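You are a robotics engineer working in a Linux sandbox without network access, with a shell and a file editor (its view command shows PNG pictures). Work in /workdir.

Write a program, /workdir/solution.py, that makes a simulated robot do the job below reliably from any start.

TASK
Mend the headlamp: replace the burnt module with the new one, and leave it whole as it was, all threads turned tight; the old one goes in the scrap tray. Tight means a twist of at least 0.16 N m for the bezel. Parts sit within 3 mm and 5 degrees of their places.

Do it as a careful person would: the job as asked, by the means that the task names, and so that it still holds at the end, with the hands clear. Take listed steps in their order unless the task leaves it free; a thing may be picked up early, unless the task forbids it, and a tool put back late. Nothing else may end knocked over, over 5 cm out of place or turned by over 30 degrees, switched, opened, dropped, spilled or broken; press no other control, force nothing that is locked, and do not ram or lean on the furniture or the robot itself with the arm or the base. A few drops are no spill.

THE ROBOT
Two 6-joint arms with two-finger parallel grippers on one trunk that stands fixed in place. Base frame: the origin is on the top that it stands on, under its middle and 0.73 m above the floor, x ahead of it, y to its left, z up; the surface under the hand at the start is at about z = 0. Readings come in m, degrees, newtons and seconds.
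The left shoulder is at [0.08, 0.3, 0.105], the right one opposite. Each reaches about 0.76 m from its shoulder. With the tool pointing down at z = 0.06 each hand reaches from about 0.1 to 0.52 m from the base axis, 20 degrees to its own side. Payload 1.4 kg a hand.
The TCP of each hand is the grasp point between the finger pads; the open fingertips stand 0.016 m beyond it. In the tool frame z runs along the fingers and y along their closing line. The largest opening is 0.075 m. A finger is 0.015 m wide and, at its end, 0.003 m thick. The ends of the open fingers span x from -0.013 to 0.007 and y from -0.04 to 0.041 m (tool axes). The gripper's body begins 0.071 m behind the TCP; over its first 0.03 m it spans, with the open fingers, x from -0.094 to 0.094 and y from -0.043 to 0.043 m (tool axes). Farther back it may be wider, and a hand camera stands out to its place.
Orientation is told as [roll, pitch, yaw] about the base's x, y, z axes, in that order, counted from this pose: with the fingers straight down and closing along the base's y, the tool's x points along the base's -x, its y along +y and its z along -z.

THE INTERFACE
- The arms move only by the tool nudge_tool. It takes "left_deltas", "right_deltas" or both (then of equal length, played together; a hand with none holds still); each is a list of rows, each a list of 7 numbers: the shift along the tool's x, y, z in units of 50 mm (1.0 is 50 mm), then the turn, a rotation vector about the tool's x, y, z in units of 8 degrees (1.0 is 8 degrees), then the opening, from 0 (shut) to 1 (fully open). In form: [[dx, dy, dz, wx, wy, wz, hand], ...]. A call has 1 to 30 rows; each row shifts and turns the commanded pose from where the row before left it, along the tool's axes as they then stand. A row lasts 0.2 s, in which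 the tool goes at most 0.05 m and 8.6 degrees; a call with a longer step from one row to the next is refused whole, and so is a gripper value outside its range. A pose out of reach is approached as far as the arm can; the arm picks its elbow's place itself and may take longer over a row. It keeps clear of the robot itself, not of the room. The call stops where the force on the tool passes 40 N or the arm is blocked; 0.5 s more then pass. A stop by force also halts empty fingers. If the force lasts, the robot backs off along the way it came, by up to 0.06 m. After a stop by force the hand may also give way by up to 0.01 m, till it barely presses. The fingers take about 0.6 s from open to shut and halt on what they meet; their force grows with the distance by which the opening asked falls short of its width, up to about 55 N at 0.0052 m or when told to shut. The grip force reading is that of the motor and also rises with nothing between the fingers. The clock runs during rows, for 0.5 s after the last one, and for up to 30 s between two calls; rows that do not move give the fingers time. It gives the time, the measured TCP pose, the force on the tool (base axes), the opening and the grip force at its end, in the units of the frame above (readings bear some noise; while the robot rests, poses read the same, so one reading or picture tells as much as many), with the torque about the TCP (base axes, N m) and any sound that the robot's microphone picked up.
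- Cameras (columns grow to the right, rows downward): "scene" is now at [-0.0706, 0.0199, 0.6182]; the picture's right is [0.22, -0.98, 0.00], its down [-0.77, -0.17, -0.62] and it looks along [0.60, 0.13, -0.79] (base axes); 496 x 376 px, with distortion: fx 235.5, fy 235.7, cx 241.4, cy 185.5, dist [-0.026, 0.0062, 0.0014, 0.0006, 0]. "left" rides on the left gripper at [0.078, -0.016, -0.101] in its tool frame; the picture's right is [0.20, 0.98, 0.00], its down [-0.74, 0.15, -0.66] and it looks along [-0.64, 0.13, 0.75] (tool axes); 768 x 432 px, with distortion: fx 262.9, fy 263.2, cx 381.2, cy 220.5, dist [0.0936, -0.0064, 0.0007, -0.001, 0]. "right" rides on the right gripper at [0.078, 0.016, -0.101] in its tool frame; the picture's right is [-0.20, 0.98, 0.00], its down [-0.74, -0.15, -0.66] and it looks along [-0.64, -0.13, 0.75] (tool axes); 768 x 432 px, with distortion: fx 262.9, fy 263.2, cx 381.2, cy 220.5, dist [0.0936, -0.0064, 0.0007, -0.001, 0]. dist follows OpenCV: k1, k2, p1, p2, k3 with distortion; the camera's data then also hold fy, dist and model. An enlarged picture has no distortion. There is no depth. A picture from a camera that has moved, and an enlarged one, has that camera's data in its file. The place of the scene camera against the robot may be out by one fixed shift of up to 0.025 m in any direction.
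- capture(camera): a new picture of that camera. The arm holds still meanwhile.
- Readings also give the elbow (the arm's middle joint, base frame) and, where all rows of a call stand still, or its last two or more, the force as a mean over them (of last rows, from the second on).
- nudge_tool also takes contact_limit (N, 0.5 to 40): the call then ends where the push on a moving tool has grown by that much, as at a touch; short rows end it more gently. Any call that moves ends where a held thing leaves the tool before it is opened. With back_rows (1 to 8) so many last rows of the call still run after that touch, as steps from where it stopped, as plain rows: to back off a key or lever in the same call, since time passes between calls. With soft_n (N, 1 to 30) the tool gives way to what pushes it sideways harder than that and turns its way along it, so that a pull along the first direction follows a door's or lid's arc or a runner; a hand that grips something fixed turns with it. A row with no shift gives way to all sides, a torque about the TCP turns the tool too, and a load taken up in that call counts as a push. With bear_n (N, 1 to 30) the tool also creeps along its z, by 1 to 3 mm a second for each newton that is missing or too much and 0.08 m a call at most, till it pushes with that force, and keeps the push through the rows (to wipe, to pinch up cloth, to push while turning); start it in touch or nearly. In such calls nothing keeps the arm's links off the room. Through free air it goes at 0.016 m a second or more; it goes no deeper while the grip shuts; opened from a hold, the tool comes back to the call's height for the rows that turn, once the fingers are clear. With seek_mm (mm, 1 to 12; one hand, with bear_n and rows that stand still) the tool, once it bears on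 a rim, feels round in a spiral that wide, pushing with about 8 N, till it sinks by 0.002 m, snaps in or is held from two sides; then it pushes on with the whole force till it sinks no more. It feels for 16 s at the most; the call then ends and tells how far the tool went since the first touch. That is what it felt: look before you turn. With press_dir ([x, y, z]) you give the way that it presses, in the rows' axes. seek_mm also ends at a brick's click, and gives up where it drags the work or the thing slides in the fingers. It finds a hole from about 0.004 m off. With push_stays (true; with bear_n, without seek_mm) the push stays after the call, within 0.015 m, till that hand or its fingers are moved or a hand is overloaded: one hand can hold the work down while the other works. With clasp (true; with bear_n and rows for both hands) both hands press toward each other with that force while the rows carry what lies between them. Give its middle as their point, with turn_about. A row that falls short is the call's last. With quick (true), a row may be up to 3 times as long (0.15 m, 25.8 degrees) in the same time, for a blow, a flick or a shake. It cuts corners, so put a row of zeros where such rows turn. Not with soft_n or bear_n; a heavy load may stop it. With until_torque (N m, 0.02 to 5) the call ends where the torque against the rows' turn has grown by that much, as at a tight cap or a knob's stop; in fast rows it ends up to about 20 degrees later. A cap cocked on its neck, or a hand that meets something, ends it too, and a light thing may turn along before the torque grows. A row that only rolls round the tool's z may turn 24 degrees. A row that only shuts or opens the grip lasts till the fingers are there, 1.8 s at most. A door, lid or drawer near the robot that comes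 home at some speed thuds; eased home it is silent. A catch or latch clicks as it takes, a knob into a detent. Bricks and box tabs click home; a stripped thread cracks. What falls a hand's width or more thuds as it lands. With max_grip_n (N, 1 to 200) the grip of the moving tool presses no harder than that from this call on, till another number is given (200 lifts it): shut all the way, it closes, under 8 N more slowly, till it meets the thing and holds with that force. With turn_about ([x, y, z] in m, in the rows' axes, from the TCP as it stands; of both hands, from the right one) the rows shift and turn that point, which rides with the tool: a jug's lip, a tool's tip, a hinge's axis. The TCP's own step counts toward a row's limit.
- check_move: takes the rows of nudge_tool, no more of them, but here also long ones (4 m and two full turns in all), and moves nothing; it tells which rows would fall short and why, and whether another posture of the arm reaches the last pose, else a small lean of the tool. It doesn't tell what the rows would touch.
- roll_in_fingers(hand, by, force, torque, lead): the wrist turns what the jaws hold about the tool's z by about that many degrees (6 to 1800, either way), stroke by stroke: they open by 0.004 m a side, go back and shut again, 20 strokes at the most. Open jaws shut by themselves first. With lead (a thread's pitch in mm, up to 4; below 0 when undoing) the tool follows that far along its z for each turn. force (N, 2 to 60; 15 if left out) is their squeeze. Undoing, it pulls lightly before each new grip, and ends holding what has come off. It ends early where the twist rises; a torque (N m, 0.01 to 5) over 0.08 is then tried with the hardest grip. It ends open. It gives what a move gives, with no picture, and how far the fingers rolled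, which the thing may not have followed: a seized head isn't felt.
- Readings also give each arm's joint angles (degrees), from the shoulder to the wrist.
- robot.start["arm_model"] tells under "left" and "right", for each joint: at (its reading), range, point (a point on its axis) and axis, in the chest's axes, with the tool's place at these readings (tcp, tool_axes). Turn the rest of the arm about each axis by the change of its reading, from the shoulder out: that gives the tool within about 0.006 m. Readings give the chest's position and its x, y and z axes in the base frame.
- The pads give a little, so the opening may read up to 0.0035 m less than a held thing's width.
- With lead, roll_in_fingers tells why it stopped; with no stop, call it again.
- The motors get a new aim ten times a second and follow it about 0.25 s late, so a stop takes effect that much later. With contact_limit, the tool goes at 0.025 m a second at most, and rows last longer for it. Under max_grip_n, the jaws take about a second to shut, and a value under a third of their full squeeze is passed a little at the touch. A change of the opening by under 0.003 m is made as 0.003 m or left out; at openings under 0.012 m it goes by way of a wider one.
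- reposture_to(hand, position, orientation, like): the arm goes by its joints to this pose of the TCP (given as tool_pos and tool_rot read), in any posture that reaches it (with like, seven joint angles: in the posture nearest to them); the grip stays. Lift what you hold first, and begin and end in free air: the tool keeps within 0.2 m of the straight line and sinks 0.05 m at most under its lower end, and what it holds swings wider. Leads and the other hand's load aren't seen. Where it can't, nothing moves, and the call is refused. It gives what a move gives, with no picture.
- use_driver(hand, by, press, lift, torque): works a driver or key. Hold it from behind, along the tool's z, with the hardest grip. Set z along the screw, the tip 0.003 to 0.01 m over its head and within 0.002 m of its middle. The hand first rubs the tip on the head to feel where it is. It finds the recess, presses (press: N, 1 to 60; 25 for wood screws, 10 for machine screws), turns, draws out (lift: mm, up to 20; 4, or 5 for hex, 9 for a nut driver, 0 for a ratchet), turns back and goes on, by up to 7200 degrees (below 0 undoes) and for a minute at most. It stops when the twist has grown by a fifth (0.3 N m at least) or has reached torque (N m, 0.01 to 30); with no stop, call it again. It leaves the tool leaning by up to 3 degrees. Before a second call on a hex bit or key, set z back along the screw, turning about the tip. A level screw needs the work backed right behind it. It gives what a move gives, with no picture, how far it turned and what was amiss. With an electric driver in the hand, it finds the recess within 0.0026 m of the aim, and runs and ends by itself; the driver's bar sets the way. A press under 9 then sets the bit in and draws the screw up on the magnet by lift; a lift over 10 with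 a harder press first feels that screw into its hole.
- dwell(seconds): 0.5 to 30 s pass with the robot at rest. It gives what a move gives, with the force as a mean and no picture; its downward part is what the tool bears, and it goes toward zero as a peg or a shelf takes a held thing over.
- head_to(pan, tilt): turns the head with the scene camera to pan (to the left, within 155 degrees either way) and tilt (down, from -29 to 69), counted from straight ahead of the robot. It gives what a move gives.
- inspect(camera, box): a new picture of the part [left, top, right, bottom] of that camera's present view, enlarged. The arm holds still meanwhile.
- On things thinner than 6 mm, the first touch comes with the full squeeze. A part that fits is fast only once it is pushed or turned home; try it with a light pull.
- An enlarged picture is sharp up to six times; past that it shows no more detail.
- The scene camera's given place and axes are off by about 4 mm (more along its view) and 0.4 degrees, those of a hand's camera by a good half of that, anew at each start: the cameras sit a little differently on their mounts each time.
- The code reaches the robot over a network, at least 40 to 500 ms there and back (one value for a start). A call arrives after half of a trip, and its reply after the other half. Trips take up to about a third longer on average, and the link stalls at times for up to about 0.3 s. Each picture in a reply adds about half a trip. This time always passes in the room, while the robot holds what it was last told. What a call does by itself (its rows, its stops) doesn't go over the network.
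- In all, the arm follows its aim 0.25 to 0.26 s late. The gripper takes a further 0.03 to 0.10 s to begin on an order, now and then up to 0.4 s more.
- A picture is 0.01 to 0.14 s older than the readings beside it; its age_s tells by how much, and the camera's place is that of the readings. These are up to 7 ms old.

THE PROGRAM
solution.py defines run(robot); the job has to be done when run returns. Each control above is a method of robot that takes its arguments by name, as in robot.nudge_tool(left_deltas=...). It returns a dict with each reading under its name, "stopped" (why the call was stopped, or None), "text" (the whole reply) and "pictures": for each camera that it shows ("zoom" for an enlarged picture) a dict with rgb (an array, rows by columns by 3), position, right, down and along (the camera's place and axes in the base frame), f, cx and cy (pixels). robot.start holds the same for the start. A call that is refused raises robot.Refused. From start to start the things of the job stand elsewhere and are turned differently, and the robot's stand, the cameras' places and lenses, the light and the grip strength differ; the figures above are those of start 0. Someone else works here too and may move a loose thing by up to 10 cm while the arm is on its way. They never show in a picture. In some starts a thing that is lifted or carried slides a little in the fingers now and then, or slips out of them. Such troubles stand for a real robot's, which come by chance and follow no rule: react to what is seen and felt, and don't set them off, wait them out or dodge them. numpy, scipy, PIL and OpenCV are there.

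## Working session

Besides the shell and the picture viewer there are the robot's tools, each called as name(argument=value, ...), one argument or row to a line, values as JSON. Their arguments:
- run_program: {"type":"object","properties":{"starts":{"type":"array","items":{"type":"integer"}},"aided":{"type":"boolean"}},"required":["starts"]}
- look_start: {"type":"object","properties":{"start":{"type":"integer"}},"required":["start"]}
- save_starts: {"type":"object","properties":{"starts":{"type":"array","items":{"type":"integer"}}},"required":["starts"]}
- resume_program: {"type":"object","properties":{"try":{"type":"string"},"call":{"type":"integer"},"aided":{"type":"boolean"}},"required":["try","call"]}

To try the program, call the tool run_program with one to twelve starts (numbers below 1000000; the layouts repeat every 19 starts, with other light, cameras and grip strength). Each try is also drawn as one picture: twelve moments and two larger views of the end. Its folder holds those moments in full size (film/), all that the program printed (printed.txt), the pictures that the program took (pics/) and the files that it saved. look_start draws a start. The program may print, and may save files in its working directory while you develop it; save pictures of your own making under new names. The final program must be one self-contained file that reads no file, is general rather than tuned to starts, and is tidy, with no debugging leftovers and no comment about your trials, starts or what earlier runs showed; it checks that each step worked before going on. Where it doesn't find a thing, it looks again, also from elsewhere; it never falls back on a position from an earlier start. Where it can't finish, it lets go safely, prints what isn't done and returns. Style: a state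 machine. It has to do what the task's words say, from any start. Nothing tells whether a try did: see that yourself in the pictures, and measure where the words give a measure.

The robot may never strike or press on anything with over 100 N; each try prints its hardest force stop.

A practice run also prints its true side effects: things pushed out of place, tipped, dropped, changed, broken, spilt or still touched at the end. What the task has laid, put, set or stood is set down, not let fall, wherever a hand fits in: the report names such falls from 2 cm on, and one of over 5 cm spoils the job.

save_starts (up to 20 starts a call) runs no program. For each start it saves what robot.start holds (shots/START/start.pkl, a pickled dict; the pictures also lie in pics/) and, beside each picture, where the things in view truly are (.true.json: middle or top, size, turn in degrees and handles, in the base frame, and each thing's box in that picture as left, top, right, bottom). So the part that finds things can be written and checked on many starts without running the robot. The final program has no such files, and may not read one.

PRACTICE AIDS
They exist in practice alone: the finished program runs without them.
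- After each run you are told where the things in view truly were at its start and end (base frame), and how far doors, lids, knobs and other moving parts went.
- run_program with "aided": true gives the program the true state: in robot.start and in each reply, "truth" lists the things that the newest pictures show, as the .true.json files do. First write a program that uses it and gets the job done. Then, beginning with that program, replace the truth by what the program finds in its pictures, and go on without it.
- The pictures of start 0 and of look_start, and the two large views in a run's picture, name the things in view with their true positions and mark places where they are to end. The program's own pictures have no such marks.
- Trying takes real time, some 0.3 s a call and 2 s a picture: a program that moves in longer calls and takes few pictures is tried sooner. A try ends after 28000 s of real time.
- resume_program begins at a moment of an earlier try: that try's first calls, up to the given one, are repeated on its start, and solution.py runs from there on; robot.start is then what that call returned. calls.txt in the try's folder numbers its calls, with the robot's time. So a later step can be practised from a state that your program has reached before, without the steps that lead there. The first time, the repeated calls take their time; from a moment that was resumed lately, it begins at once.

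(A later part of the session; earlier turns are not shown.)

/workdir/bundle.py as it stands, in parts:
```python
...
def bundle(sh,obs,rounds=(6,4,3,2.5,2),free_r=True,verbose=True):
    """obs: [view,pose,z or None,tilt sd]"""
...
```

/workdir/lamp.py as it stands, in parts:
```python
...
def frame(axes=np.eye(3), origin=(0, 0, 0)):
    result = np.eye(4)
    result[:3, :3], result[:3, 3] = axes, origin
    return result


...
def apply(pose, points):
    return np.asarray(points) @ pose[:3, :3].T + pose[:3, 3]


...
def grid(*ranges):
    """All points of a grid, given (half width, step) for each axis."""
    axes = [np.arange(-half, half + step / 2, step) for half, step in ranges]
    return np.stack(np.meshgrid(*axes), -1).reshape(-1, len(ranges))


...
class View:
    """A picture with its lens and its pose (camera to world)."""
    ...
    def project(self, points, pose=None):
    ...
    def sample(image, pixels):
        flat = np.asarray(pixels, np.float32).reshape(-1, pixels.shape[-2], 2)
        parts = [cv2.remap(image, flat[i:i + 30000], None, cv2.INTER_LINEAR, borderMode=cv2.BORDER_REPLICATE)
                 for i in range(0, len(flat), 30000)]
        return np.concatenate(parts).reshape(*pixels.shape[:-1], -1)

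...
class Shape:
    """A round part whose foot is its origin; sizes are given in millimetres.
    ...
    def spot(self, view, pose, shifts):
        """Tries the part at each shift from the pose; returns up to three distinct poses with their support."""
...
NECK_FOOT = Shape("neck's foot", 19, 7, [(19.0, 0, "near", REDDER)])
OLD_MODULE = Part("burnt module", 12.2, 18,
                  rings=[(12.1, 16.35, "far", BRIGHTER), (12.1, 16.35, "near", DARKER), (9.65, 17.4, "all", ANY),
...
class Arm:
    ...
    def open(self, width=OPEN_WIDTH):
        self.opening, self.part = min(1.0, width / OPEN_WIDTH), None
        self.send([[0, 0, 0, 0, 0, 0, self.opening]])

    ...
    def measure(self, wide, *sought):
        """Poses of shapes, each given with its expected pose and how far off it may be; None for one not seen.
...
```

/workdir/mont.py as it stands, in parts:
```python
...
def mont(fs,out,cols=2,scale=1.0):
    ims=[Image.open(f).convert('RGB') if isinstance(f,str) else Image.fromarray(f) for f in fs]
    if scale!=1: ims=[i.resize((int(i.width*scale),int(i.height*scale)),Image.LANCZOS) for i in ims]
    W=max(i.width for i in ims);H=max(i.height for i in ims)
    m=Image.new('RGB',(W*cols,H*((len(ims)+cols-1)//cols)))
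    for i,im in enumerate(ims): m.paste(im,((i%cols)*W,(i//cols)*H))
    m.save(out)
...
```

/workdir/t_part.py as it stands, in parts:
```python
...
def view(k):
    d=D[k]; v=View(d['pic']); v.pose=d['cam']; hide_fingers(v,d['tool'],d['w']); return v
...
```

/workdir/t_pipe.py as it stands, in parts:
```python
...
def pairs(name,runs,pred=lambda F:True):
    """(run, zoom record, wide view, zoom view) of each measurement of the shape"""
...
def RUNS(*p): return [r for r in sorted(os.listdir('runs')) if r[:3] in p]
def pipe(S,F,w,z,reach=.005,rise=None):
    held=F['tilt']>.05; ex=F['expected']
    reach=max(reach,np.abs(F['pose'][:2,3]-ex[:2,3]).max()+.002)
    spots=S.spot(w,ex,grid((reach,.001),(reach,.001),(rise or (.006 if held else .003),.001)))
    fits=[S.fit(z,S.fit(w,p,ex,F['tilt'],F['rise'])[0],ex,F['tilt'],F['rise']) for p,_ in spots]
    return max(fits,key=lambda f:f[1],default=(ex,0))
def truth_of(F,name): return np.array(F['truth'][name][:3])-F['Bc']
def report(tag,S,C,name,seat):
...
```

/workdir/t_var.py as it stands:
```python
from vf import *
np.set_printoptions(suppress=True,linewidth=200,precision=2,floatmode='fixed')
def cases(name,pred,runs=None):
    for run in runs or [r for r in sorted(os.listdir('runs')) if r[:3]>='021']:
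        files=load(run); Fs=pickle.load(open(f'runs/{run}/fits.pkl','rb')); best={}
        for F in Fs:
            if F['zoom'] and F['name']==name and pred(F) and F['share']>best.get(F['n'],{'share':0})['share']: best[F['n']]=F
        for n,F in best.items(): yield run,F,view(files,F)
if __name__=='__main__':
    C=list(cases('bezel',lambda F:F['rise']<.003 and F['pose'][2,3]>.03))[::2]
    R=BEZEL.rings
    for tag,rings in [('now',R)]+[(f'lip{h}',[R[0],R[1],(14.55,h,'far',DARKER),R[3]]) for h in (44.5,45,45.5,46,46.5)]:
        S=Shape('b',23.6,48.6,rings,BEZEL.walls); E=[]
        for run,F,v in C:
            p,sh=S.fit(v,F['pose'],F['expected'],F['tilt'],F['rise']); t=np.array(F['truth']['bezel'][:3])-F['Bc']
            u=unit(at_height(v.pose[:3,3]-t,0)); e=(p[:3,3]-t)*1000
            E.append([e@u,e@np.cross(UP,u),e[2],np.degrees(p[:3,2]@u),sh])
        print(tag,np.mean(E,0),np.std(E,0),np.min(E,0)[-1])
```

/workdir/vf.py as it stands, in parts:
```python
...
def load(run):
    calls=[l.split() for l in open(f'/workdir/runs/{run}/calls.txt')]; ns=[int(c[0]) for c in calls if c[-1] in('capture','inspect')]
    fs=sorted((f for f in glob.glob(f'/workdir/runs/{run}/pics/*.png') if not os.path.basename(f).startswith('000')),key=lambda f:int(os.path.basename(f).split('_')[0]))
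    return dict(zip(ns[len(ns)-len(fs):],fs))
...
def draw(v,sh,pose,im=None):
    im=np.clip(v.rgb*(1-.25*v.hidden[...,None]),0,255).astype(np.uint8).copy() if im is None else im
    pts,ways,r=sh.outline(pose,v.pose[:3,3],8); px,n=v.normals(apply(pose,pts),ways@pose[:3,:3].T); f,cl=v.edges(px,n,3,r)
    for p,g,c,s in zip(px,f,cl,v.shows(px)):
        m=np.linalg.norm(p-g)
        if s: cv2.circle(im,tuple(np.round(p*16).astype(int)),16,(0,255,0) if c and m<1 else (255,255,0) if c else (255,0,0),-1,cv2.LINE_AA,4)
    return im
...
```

```bash
cd /workdir && grep -E "SHOT|fit lens|TROUBLE" runs/027_start11/dbg.txt | cut -c1-130 | awk '!s[$1]++' | head -40; grep -A6 "refl-board-held" runs/027_start11/dbg.txt | grep -E "TRUTH|move" | cut -c1-120 | head -12; cat > t_sh.py <<'P'
from t_pipe import *
run='027_start11'; files=load(run); Fs=pickle.load(open(f'runs/{run}/fits.pkl','rb'))
S=[F for F in Fs if F['name'].startswith('shot')]
ims=[pic(files[F['n']])['rgb'].copy() for F in S[:7]]
L=[F for F in Fs if F['name']=='lens' and F['zoom']]; ns=sorted({F['n'] for F in L})
ims+=[pic(files[n])['rgb'].copy() for n in ns[3:5]]
mont([cv2.resize(i,(512,288),interpolation=cv2.INTER_AREA) for i in ims],'pics/m.png',3)
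P
python3 t_sh.py
```

```text
[120 202s]     fit lens [320.6   0.2  71.4] tilt [0.1 0.0] sup [0.87, 0.76, 0.73] share 0.91
[126 211s]     fit lens [321.2   0.9  86.6] tilt [-0.3 -0.2] sup [0.82, 0.69, 0.67] share 0.96
[128 211s] SHOT refl-lamp-held 128
[132 216s]     fit lens [ 239.3 -159.9   26.0] tilt [-0.1 -0.3] sup [0.87, 0.73, 0.69] share 0.99
[138 221s]     fit lens [ 240.1 -159.6   11.0] tilt [0.0 0.0] sup [0.84] share 0.99
[143 224s] SHOT refl-lamp 143
[146 227s] SHOT refl-lamp 146
[152 236s] SHOT refl-lamp-near 152
[156 240s] SHOT refl-held 156
[163 247s] SHOT refl-board 163
[171 258s]     fit lens [ 240.1 -159.7   10.7] tilt [-0.0 -0.0] sup [0.84, 0.74] share 0.99
[176 264s]     fit lens [ 240.0 -159.7   11.2] tilt [0.0 0.0] sup [0.84, 0.73] share 1.00
[179 268s]     fit lens [ 239.9 -159.5   11.8] tilt [0.1 0.1] sup [0.85, 0.68] share 0.99
[182 271s]     fit lens [ 239.8 -159.5   11.9] tilt [0.1 0.1] sup [0.85, 0.71] share 0.99
[186 276s]     fit lens [ 238.6 -160.3   65.6] tilt [0.2 0.6] sup [0.85, 0.74, 0.69] share 0.97
[192 285s]     fit lens [394.8 -75.3  38.8] tilt [ 0.4 -0.1] sup [0.83, 0.74] share 0.98
[194 285s] SHOT refl-board-held 194
[197 287s]     fit lens [394.9 -76.1  27.8] tilt [-0.0 -0.2] sup [0.81, 0.74, 0.69] share 0.95
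[201 292s]     fit lens [395.4 -76.1  39.0] tilt [0.2 0.1] sup [0.84, 0.75] share 0.99
[203 292s] SHOT refl-board-held 203
[206 295s]     fit lens [394.6 -76.6  27.9] tilt [ 0.1 -0.1] sup [0.81, 0.74, 0.67] share 1.00
[210 299s]     fit lens [395.1 -75.9  39.1] tilt [-0.0  0.0] sup [0.86, 0.76] share 0.99
[212 299s] SHOT refl-board-held 212
[215 302s]     fit lens [393.0 -77.0  29.6] tilt [1.2 0.9] sup [0.81, 0.74, 0.72] share 0.68
[219 306s]     fit lens [393.8 -76.3  38.4] tilt [-1.0 -0.9] sup [0.85, 0.71, 0.68] share 0.99
[221 306s] SHOT refl-board-held 221
[224 308s]     fit lens [392.9 -77.6  27.7] tilt [-0.2 -0.3] sup [0.82, 0.75] share 1.00
[195 287s]       TRUTH reflector [394.0 -76.0  12.0] tilt 0 yaw -103.0
[195 287s]       TRUTH lens [394.0 -76.0  29.0] tilt 0 yaw -105.0
[195 287s] move r foot [395.3 -75.7  28.0] tilt 0.1 spin 0 err [-1.7  1.3  1.0] F [3.5, 3.5, 4.9] tw 0.01 w 0.0338
[204 295s]       TRUTH lens [394.0 -76.0  29.0] tilt 0 yaw -105.0
[204 295s] move r foot [394.9 -75.8  27.5] tilt 0.2 spin 0 err [-1.0  0.2  0.5] F [3.5, 2.4, 5.8] tw 0.02 w 0.0338
[206 295s]       TRUTH bezel [239.0 -77.0  12.0] tilt 0 yaw 29.0
[213 302s]       TRUTH lens [394.0 -77.0  29.0] tilt 0 yaw -105.0
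[213 302s] move r foot [394.4 -76.7  27.7] tilt 0.2 spin 0 err [-0.6 -0.6  0.6] F [1.5, 0.9, 3.5] tw 0.02 w 0.0338
[222 308s]       TRUTH lens [392.0 -77.0  29.0] tilt 0 yaw -105.0
[222 308s] move r foot [393.0 -77.4  27.4] tilt 0.4 spin 0 err [-0.1 -0.5  0.4] F [-0.6, 0.1, 1.8] tw -0.01 w 0.0338
```

View /workdir/pics/m.png

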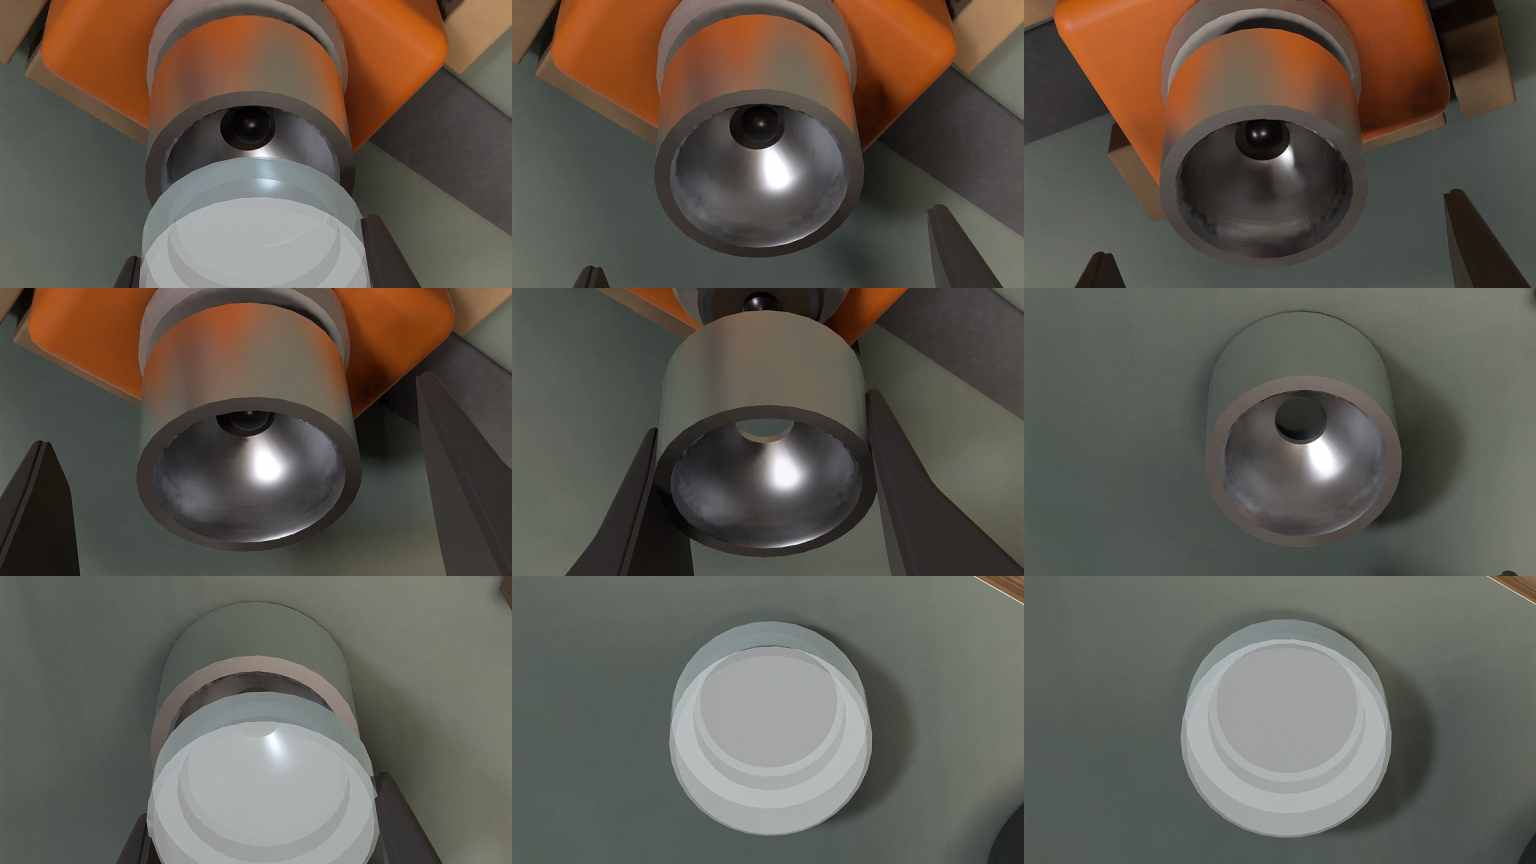

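```bash
cd /workdir
cat > t_sh.py <<'P'
from t_pipe import *
from bundle import bundle
run='027_start11'; files=load(run); Fs=pickle.load(open(f'runs/{run}/fits.pkl','rb'))
S=[F for F in Fs if F['name'].startswith('shot') and 'held' not in F['name'][10:]]
obs=[]
for F in S:
    v=view(files,F); t=frame(origin=truth_of(F,'reflector'))
    best=max((REFLECTOR.fit(v,p,t,.02,.002) for p,_ in REFLECTOR.spot(v,t,grid((.003,.0003),(.003,.0003),(0,1)))),key=lambda f:f[1])
    print(F['name'],best[1],(best[0][:3,3]-t[:3,3])*1000); obs.append([v,best[0],t[2,3],.01])
    pts=np.array([(r*np.cos(a),r*np.sin(a),z) for r,z in((16.5,23.2),(11,23.2),(5,23.2)) for a in np.linspace(0,6.28,12)])/1000
    w=View(pic(files[F['n']-1])); w.pose=v.pose
    T=(w.sample(w.tones,w.project(apply(best[0],pts)))-w.board_tones).reshape(3,12,3); print('   ',T.mean(1).ravel(),T.std(1).ravel())
bundle(REFLECTOR,obs,rounds=(4,3,2.5),verbose=False)
obs=[[v,F['pose'],.012 if abs(F['pose'][2,3]-.012)<.002 else None,.03] for r,F,v in cases('lens',lambda F:F['share']>.8,[run])]
bundle(LENS,obs,rounds=(4,3,2.5),verbose=False)
P
python3 t_sh.py
cat > t_om.py <<'P'
from t_pipe import *
R=RUNS('021','022','024')
# seated burnt module: use the pictures of the neck sightings in SCRAP_OLD
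C=[(r,F,w,z) for r,F,w,z in pairs('neck',R) if 'burnt module' in F['truth'] and abs(F['truth']['burnt module'][2]-.043)<.002 and F['share']>.55 and np.linalg.norm(truth_of(F,'burnt module')[:2]-F['pose'][:2,3])<.005]
C+=list(pairs('burnt module',R))
for tag,o in (('bright',BRIGHTER),('mix',BRIGHTER+.5*REDDER),('any',ANY)):
    S=Shape('m',12.2,18,[(12.1,16.35,"far",o),(12.1,16.35,"near",DARKER),(9.65,17.4,"all",ANY),(12.1,0,"near",o)],[(12.1,2,15,o)])
    report(tag,S,C,'burnt module',.043)
P
python3 t_om.py
```

```text
bright free           1 [-0.58 -0.98 -0.04  0.02  0.88] [0.00 0.00 0.00 0.00 0.00] min 0.88
bright free-far       27 [-0.45 -0.77 -0.49  0.29  0.80] [1.65 0.81 0.78 0.13 0.15] min 0.29
bright free-seat      50 [-0.47 -0.24  0.27  0.13  0.75] [0.55 0.57 0.22 0.12 0.31] min 0.0
bright free-seat-far  28 [-0.62 -0.06  0.03  0.07  0.71] [0.96 0.71 0.28 0.09 0.35] min 0.0
bright held           52 [-0.40 -0.58  0.92  0.91  0.84] [1.38 0.65 1.83 1.18 0.14] min 0.48
mix free           1 [-0.67 -0.98 -0.12  0.07  0.88] [0.00 0.00 0.00 0.00 0.00] min 0.88
mix free-far       27 [-0.50 -0.76 -0.68  0.32  0.89] [1.25 0.78 0.98 0.14 0.10] min 0.41
mix free-seat      50 [-0.47 -0.24  0.27  0.13  0.76] [0.55 0.57 0.22 0.12 0.31] min 0.0
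mix free-seat-far  28 [-0.62 -0.06  0.03  0.07  0.72] [0.96 0.70 0.28 0.09 0.35] min 0.0
mix held           52 [-0.70 -0.57  0.19  0.53  0.93] [0.97 0.63 1.23 0.44 0.07] min 0.63
any free           1 [-0.72 -0.97 -0.17  0.10  0.90] [0.00 0.00 0.00 0.00 0.00] min 0.9
any free-far       27 [-0.46 -0.77 -0.61  0.32  0.92] [1.25 0.79 0.97 0.13 0.09] min 0.48
any free-seat      50 [-0.28  0.01  0.29  0.11  0.79] [0.92 1.34 0.25 0.13 0.30] min 0.0
any free-seat-far  28 [-0.55 -0.06  0.10  0.03  0.75] [0.88 0.73 0.23 0.10 0.36] min 0.0
any held           52 [-0.79 -0.58 -0.02  0.47  0.96] [0.84 0.65 0.62 0.36 0.05] min 0.8Traceback (most recent call last):
  File "/workdir/t_sh.py", line 7, in <module>
    v=view(files,F); t=frame(origin=truth_of(F,'reflector'))
  File "/workdir/vf.py", line 12, in view
    v=View(pic(files[F['n']])); v.pose=F['cam']; v.hidden=np.unpackbits(F['hidden'])[:v.hidden.size].reshape(v.hidden.shape).copy(); return v
                                                          ~~~~~~~~~~~~~~~~~~~~~~~~~~~~~~~~~~~~~~~~~~~~~~~~~~^^^^^^^^^^^^^^^^
ValueError: cannot reshape array of size 331776 into shape (435,768)
```

```bash
cd /workdir && sed -i 's/v.hidden=np.unpackbits(F\[.hidden.\])\[:v.hidden.size\].reshape(v.hidden.shape).copy()/v.hidden=np.resize(np.unpackbits(F["hidden"]),v.hidden.size).reshape(v.hidden.shape).copy()/' vf.py && python3 t_sh.py
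cat > t_om.py <<'P'
from t_pipe import *
R=[r for r in RUNS('021','022','024') if r!='024_start15']
C=[(r,F,w,z) for r,F,w,z in pairs('neck',R) if 'burnt module' in F['truth'] and abs(F['truth']['burnt module'][2]-.043)<.002 and F['share']>.55 and np.linalg.norm(truth_of(F,'burnt module')[:2]-F['pose'][:2,3])<.005]
C+=list(pairs('burnt module',R))
for tag,o,o2 in (('any',ANY,DARKER),('any2',ANY,ANY)):
    S=Shape('m',12.2,18,[(12.1,16.35,"far",o),(12.1,16.35,"near",o2),(9.65,17.4,"all",ANY),(12.1,0,"near",o)],[(12.1,2,15,o)])
    report(tag,S,C,'burnt module',.043)
L=sorted(((pipe(S,F,w,z),r,F,z) for r,F,w,z in C),key=lambda x:x[0][1])
print([(r,F['n'],round(f[1],2)) for f,r,F,z in L[:24]])
mont([cv2.resize(draw(z,S,f[0]),(512,288),interpolation=cv2.INTER_AREA) for f,r,F,z in L[:18:2]],'pics/m.png',3)
P
python3 t_om.py
```

```text
shot refl-lamp 0.9726775956284153 [-0.04  0.98 -1.10]
    [-0.61  0.15 -0.04 -0.56  0.09 -0.11 -0.05  0.09 -0.09] [0.19 0.04 0.02 0.32 0.04 0.02 0.49 0.03 0.02]
shot refl-lamp 0.9289617486338798 [ 0.41 -0.14 -1.19]
    [-0.26  0.11 -0.05 -0.67  0.12 -0.07 -0.52  0.12 -0.06] [0.09 0.03 0.01 0.28 0.02 0.02 0.18 0.02 0.02]
shot refl-lamp-near 0.9726775956284153 [ 0.05  1.32 -0.62]
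    [-0.63  0.13 -0.04 -0.49  0.07 -0.12 -0.17  0.09 -0.10] [0.14 0.03 0.01 0.22 0.03 0.02 0.45 0.03 0.02]
shot refl-board 0.9781420765027322 [ 0.69  0.73 -1.42]
    [-0.22  0.13 -0.04 -0.40  0.09 -0.08  0.07  0.10 -0.08] [0.15 0.02 0.01 0.13 0.03 0.03 0.38 0.04 0.02]
reflector 4 [(17.48, 23.73, 'all', array([0, 0, 0])), (14.95, 23.77, 'all', array([0, 0, 0]))] []
   inlier [0.98, 0.95] mad [0.15, 0.2]
lens 16 [(17.42, 16.77, 'all', array([-1,  0,  0])), (17.4, 7.74, 'near', array([-1,  0,  0]))] []
   inlier [0.98, 0.97] mad [0.21, 0.2]
any free           1 [-0.72 -0.97 -0.17  0.10  0.90] [0.00 0.00 0.00 0.00 0.00] min 0.9
any free-far       27 [-0.46 -0.77 -0.61  0.32  0.92] [1.25 0.79 0.97 0.13 0.09] min 0.48
any free-seat      43 [-0.53 -0.30  0.35  0.13  0.91] [0.51 0.59 0.21 0.13 0.08] min 0.71
any free-seat-far  23 [-0.61 -0.18  0.12  0.04  0.92] [0.88 0.74 0.25 0.11 0.10] min 0.48
any held           52 [-0.79 -0.58 -0.02  0.47  0.96] [0.84 0.65 0.62 0.36 0.05] min 0.8
any2 free           1 [-0.73 -0.97 -0.18  0.11  0.90] [0.00 0.00 0.00 0.00 0.00] min 0.9
any2 free-far       27 [-0.45 -0.77 -0.61  0.32  0.93] [1.25 0.79 0.97 0.13 0.09] min 0.5
any2 free-seat      43 [-0.47 -0.30  0.39  0.14  0.96] [0.49 0.59 0.19 0.15 0.02] min 0.9
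any2 free-seat-far  23 [-0.60 -0.19  0.13  0.03  0.93] [0.90 0.69 0.25 0.11 0.10] min 0.51
any2 held           52 [-0.81 -0.57 -0.03  0.55  0.98] [0.84 0.66 0.62 0.36 0.03] min 0.88
[('024_start206', 159, np.float64(0.5)), ('022_start0', 145, np.float64(0.51)), ('024_start12', 159, np.float64(0.88)), ('024_start17', 143, np.float64(0.89)), ('021_start6', 141, np.float64(0.89)), ('022_start1', 150, np.float64(0.89)), ('024_start202', 153, np.float64(0.89)), ('024_start206', 168, np.float64(0.9)), ('022_start13', 137, np.float64(0.9)), ('022_start16', 146, np.float64(0.9)), ('022_start16', 151, np.float64(0.9)), ('024_start17', 166, np.float64(0.9)), ('022_start0', 150, np.float64(0.92)), ('024_start200', 136, np.float64(0.92)), ('024_start205', 159, np.float64(0.92)), ('022_start16', 166, np.float64(0.93)), ('024_start205', 165, np.float64(0.93)), ('024_start206', 183, np.float64(0.93)), ('022_start9', 152, np.float64(0.93)), ('024_start12', 150, np.float64(0.93)), ('022_start0', 171, np.float64(0.93)), ('022_start5', 169, np.float64(0.93)), ('024_start12', 155, np.float64(0.93)), ('024_start203', 131, np.float64(0.93))]
```

View /workdir/pics/m.png

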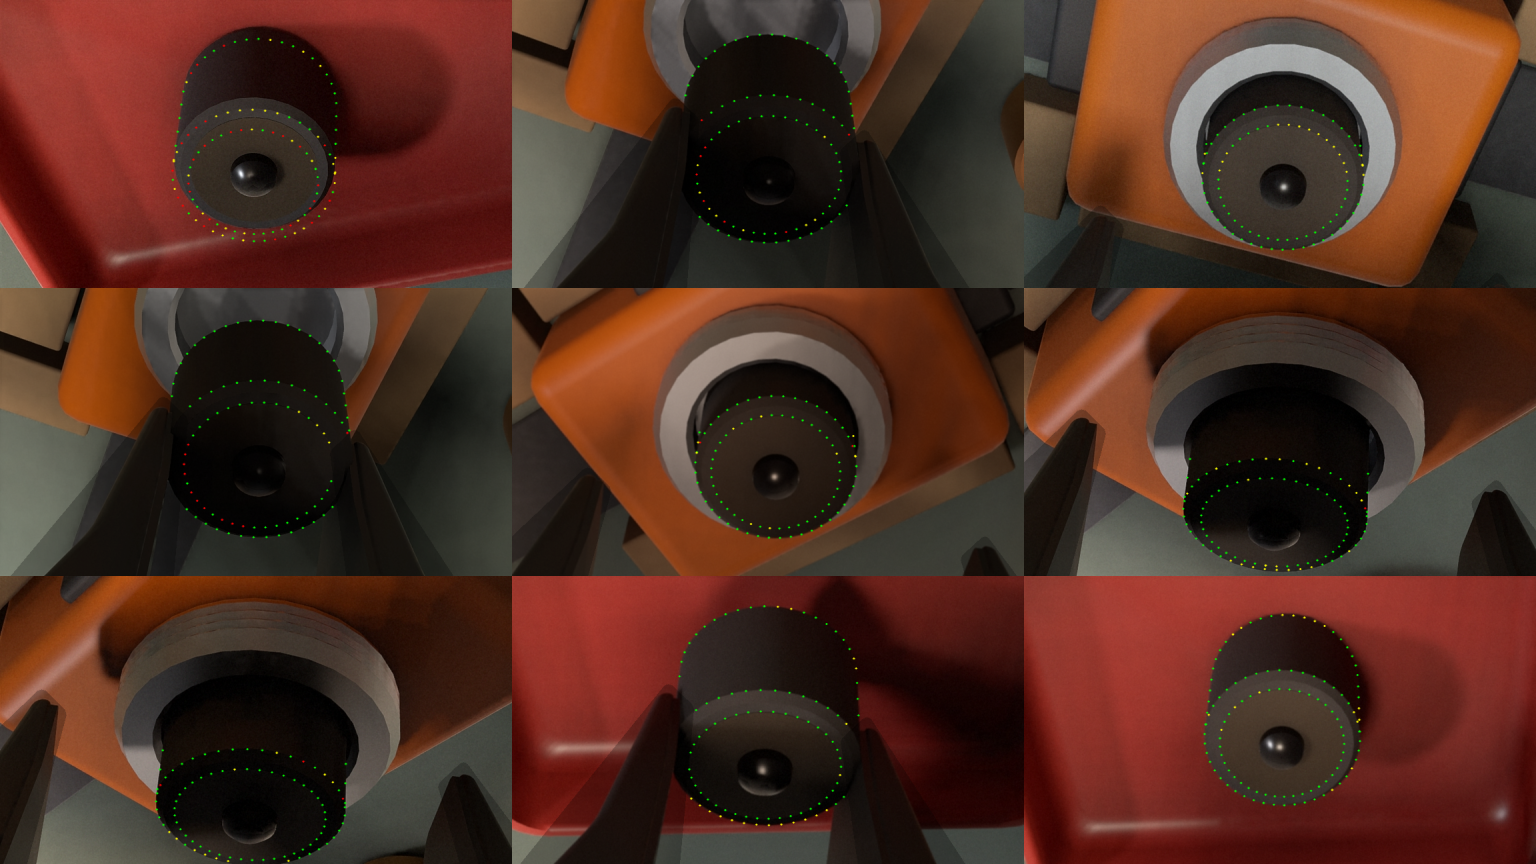

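```bash
cd /workdir && cat > t_bz.py <<'P'
from t_pipe import *
R=RUNS('022','024')
C=[c for c in pairs('bezel',R) if not (c[0]=='024_start201' and c[1]['n']>116)]
L=sorted(C,key=lambda c:c[1]['share']); print(len(L),np.percentile([c[1]['share'] for c in L],[1,5,10,25,50]))
seen=[];pick=[]
for c in L:
    if seen.count(c[0])<2: seen.append(c[0]); pick.append(c)
print([(r,F['n'],round(float(F['share']),2),(np.round((F['pose'][:3,3]-truth_of(F,'bezel'))*1000,1)).tolist()) for r,F,w,z in pick[:9]])
def g(im): return (255*(im/255.)**.6).astype(np.uint8)
mont([cv2.resize(draw(z,BEZEL,F['pose'],g(z.rgb).copy()),(512,288),interpolation=cv2.INTER_AREA) for r,F,w,z in pick[:9]],'pics/m.png',3)
P
python3 t_bz.py
```

```text
bash:  5830 Killed                     python3 t_bz.py
```

View /workdir/pics/m.png

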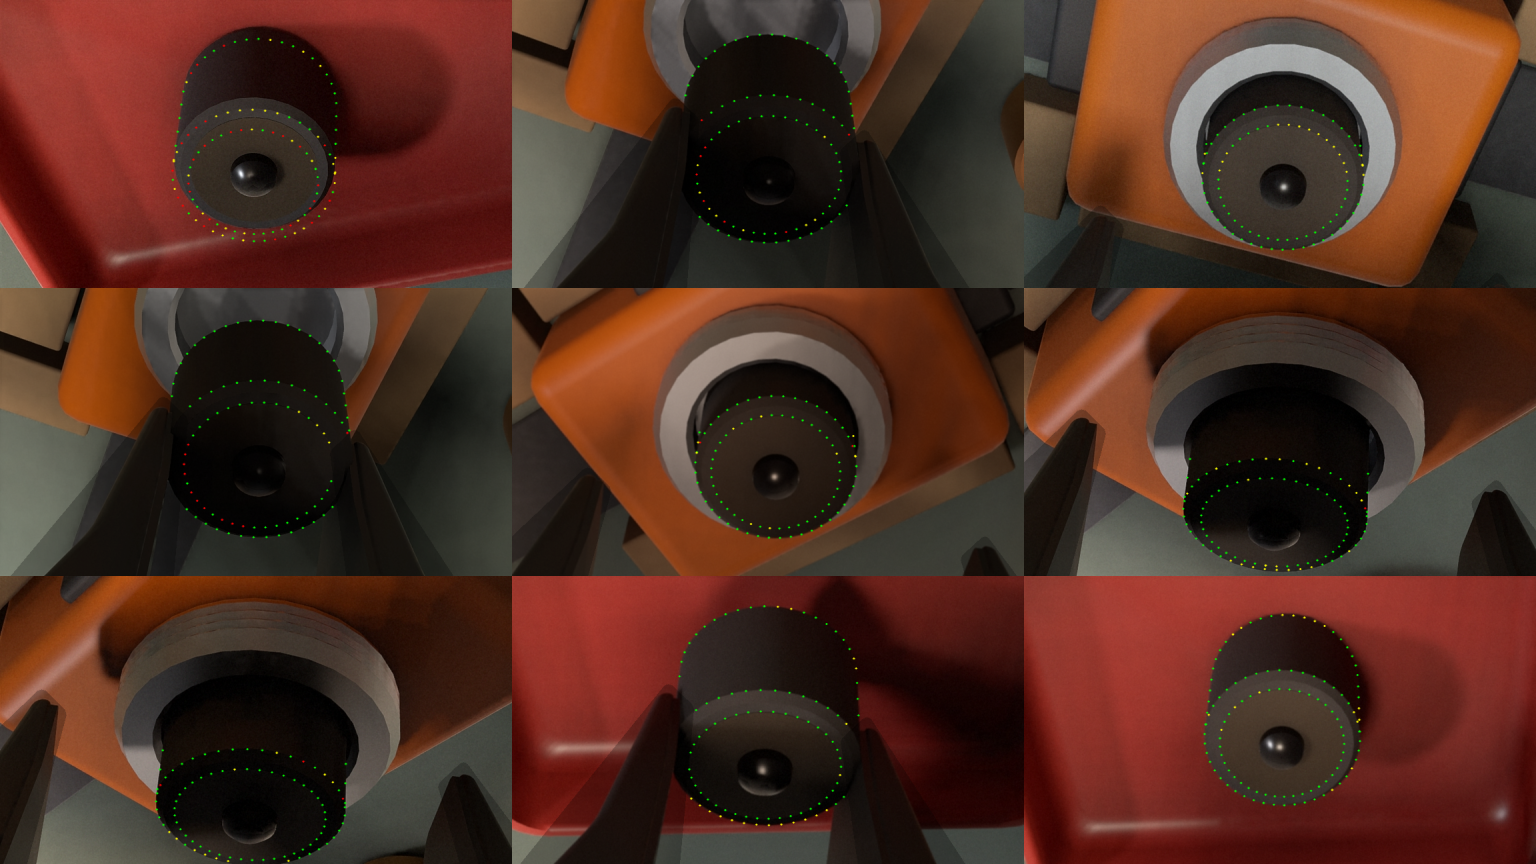

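```bash
cd /workdir && cat > t_bz.py <<'P'
from t_pipe import *
R=RUNS('022','024')
C=[c for c in pairs('bezel',R,lambda F:F['share']<.6) if not (c[0]=='024_start201' and c[1]['n']>116)]
L=sorted(C,key=lambda c:c[1]['share']); print(len(L))
seen=[];pick=[]
for c in L:
    if seen.count(c[0])<2: seen.append(c[0]); pick.append(c)
print([(r,F['n'],round(float(F['share']),2),(np.round((F['pose'][:3,3]-truth_of(F,'bezel'))*1000,1)).tolist()) for r,F,w,z in pick[:9]])
def g(im): return (255*(im/255.)**.6).astype(np.uint8)
mont([cv2.resize(draw(z,BEZEL,F['pose'],g(z.rgb).copy()),(512,288),interpolation=cv2.INTER_AREA) for r,F,w,z in pick[:9]],'pics/m.png',3)
P
python3 t_bz.py
```

```text
135
[('024_start17', 52, 0.41, [-2.8, -0.6, -2.4]), ('024_start15', 82, 0.42, [-1.7, -1.5, -1.1]), ('024_start15', 85, 0.42, [-1.6, -1.1, -1.0]), ('024_start17', 82, 0.42, [-1.3, 0.1, -0.8]), ('024_start201', 88, 0.43, [-0.4, -1.4, -0.2]), ('024_start12', 76, 0.44, [-2.6, -1.3, -1.5]), ('024_start12', 58, 0.44, [-2.7, -1.2, -2.6]), ('024_start205', 52, 0.45, [-1.3, -0.9, -1.5]), ('024_start201', 91, 0.45, [-0.9, -1.7, -0.4])]
```

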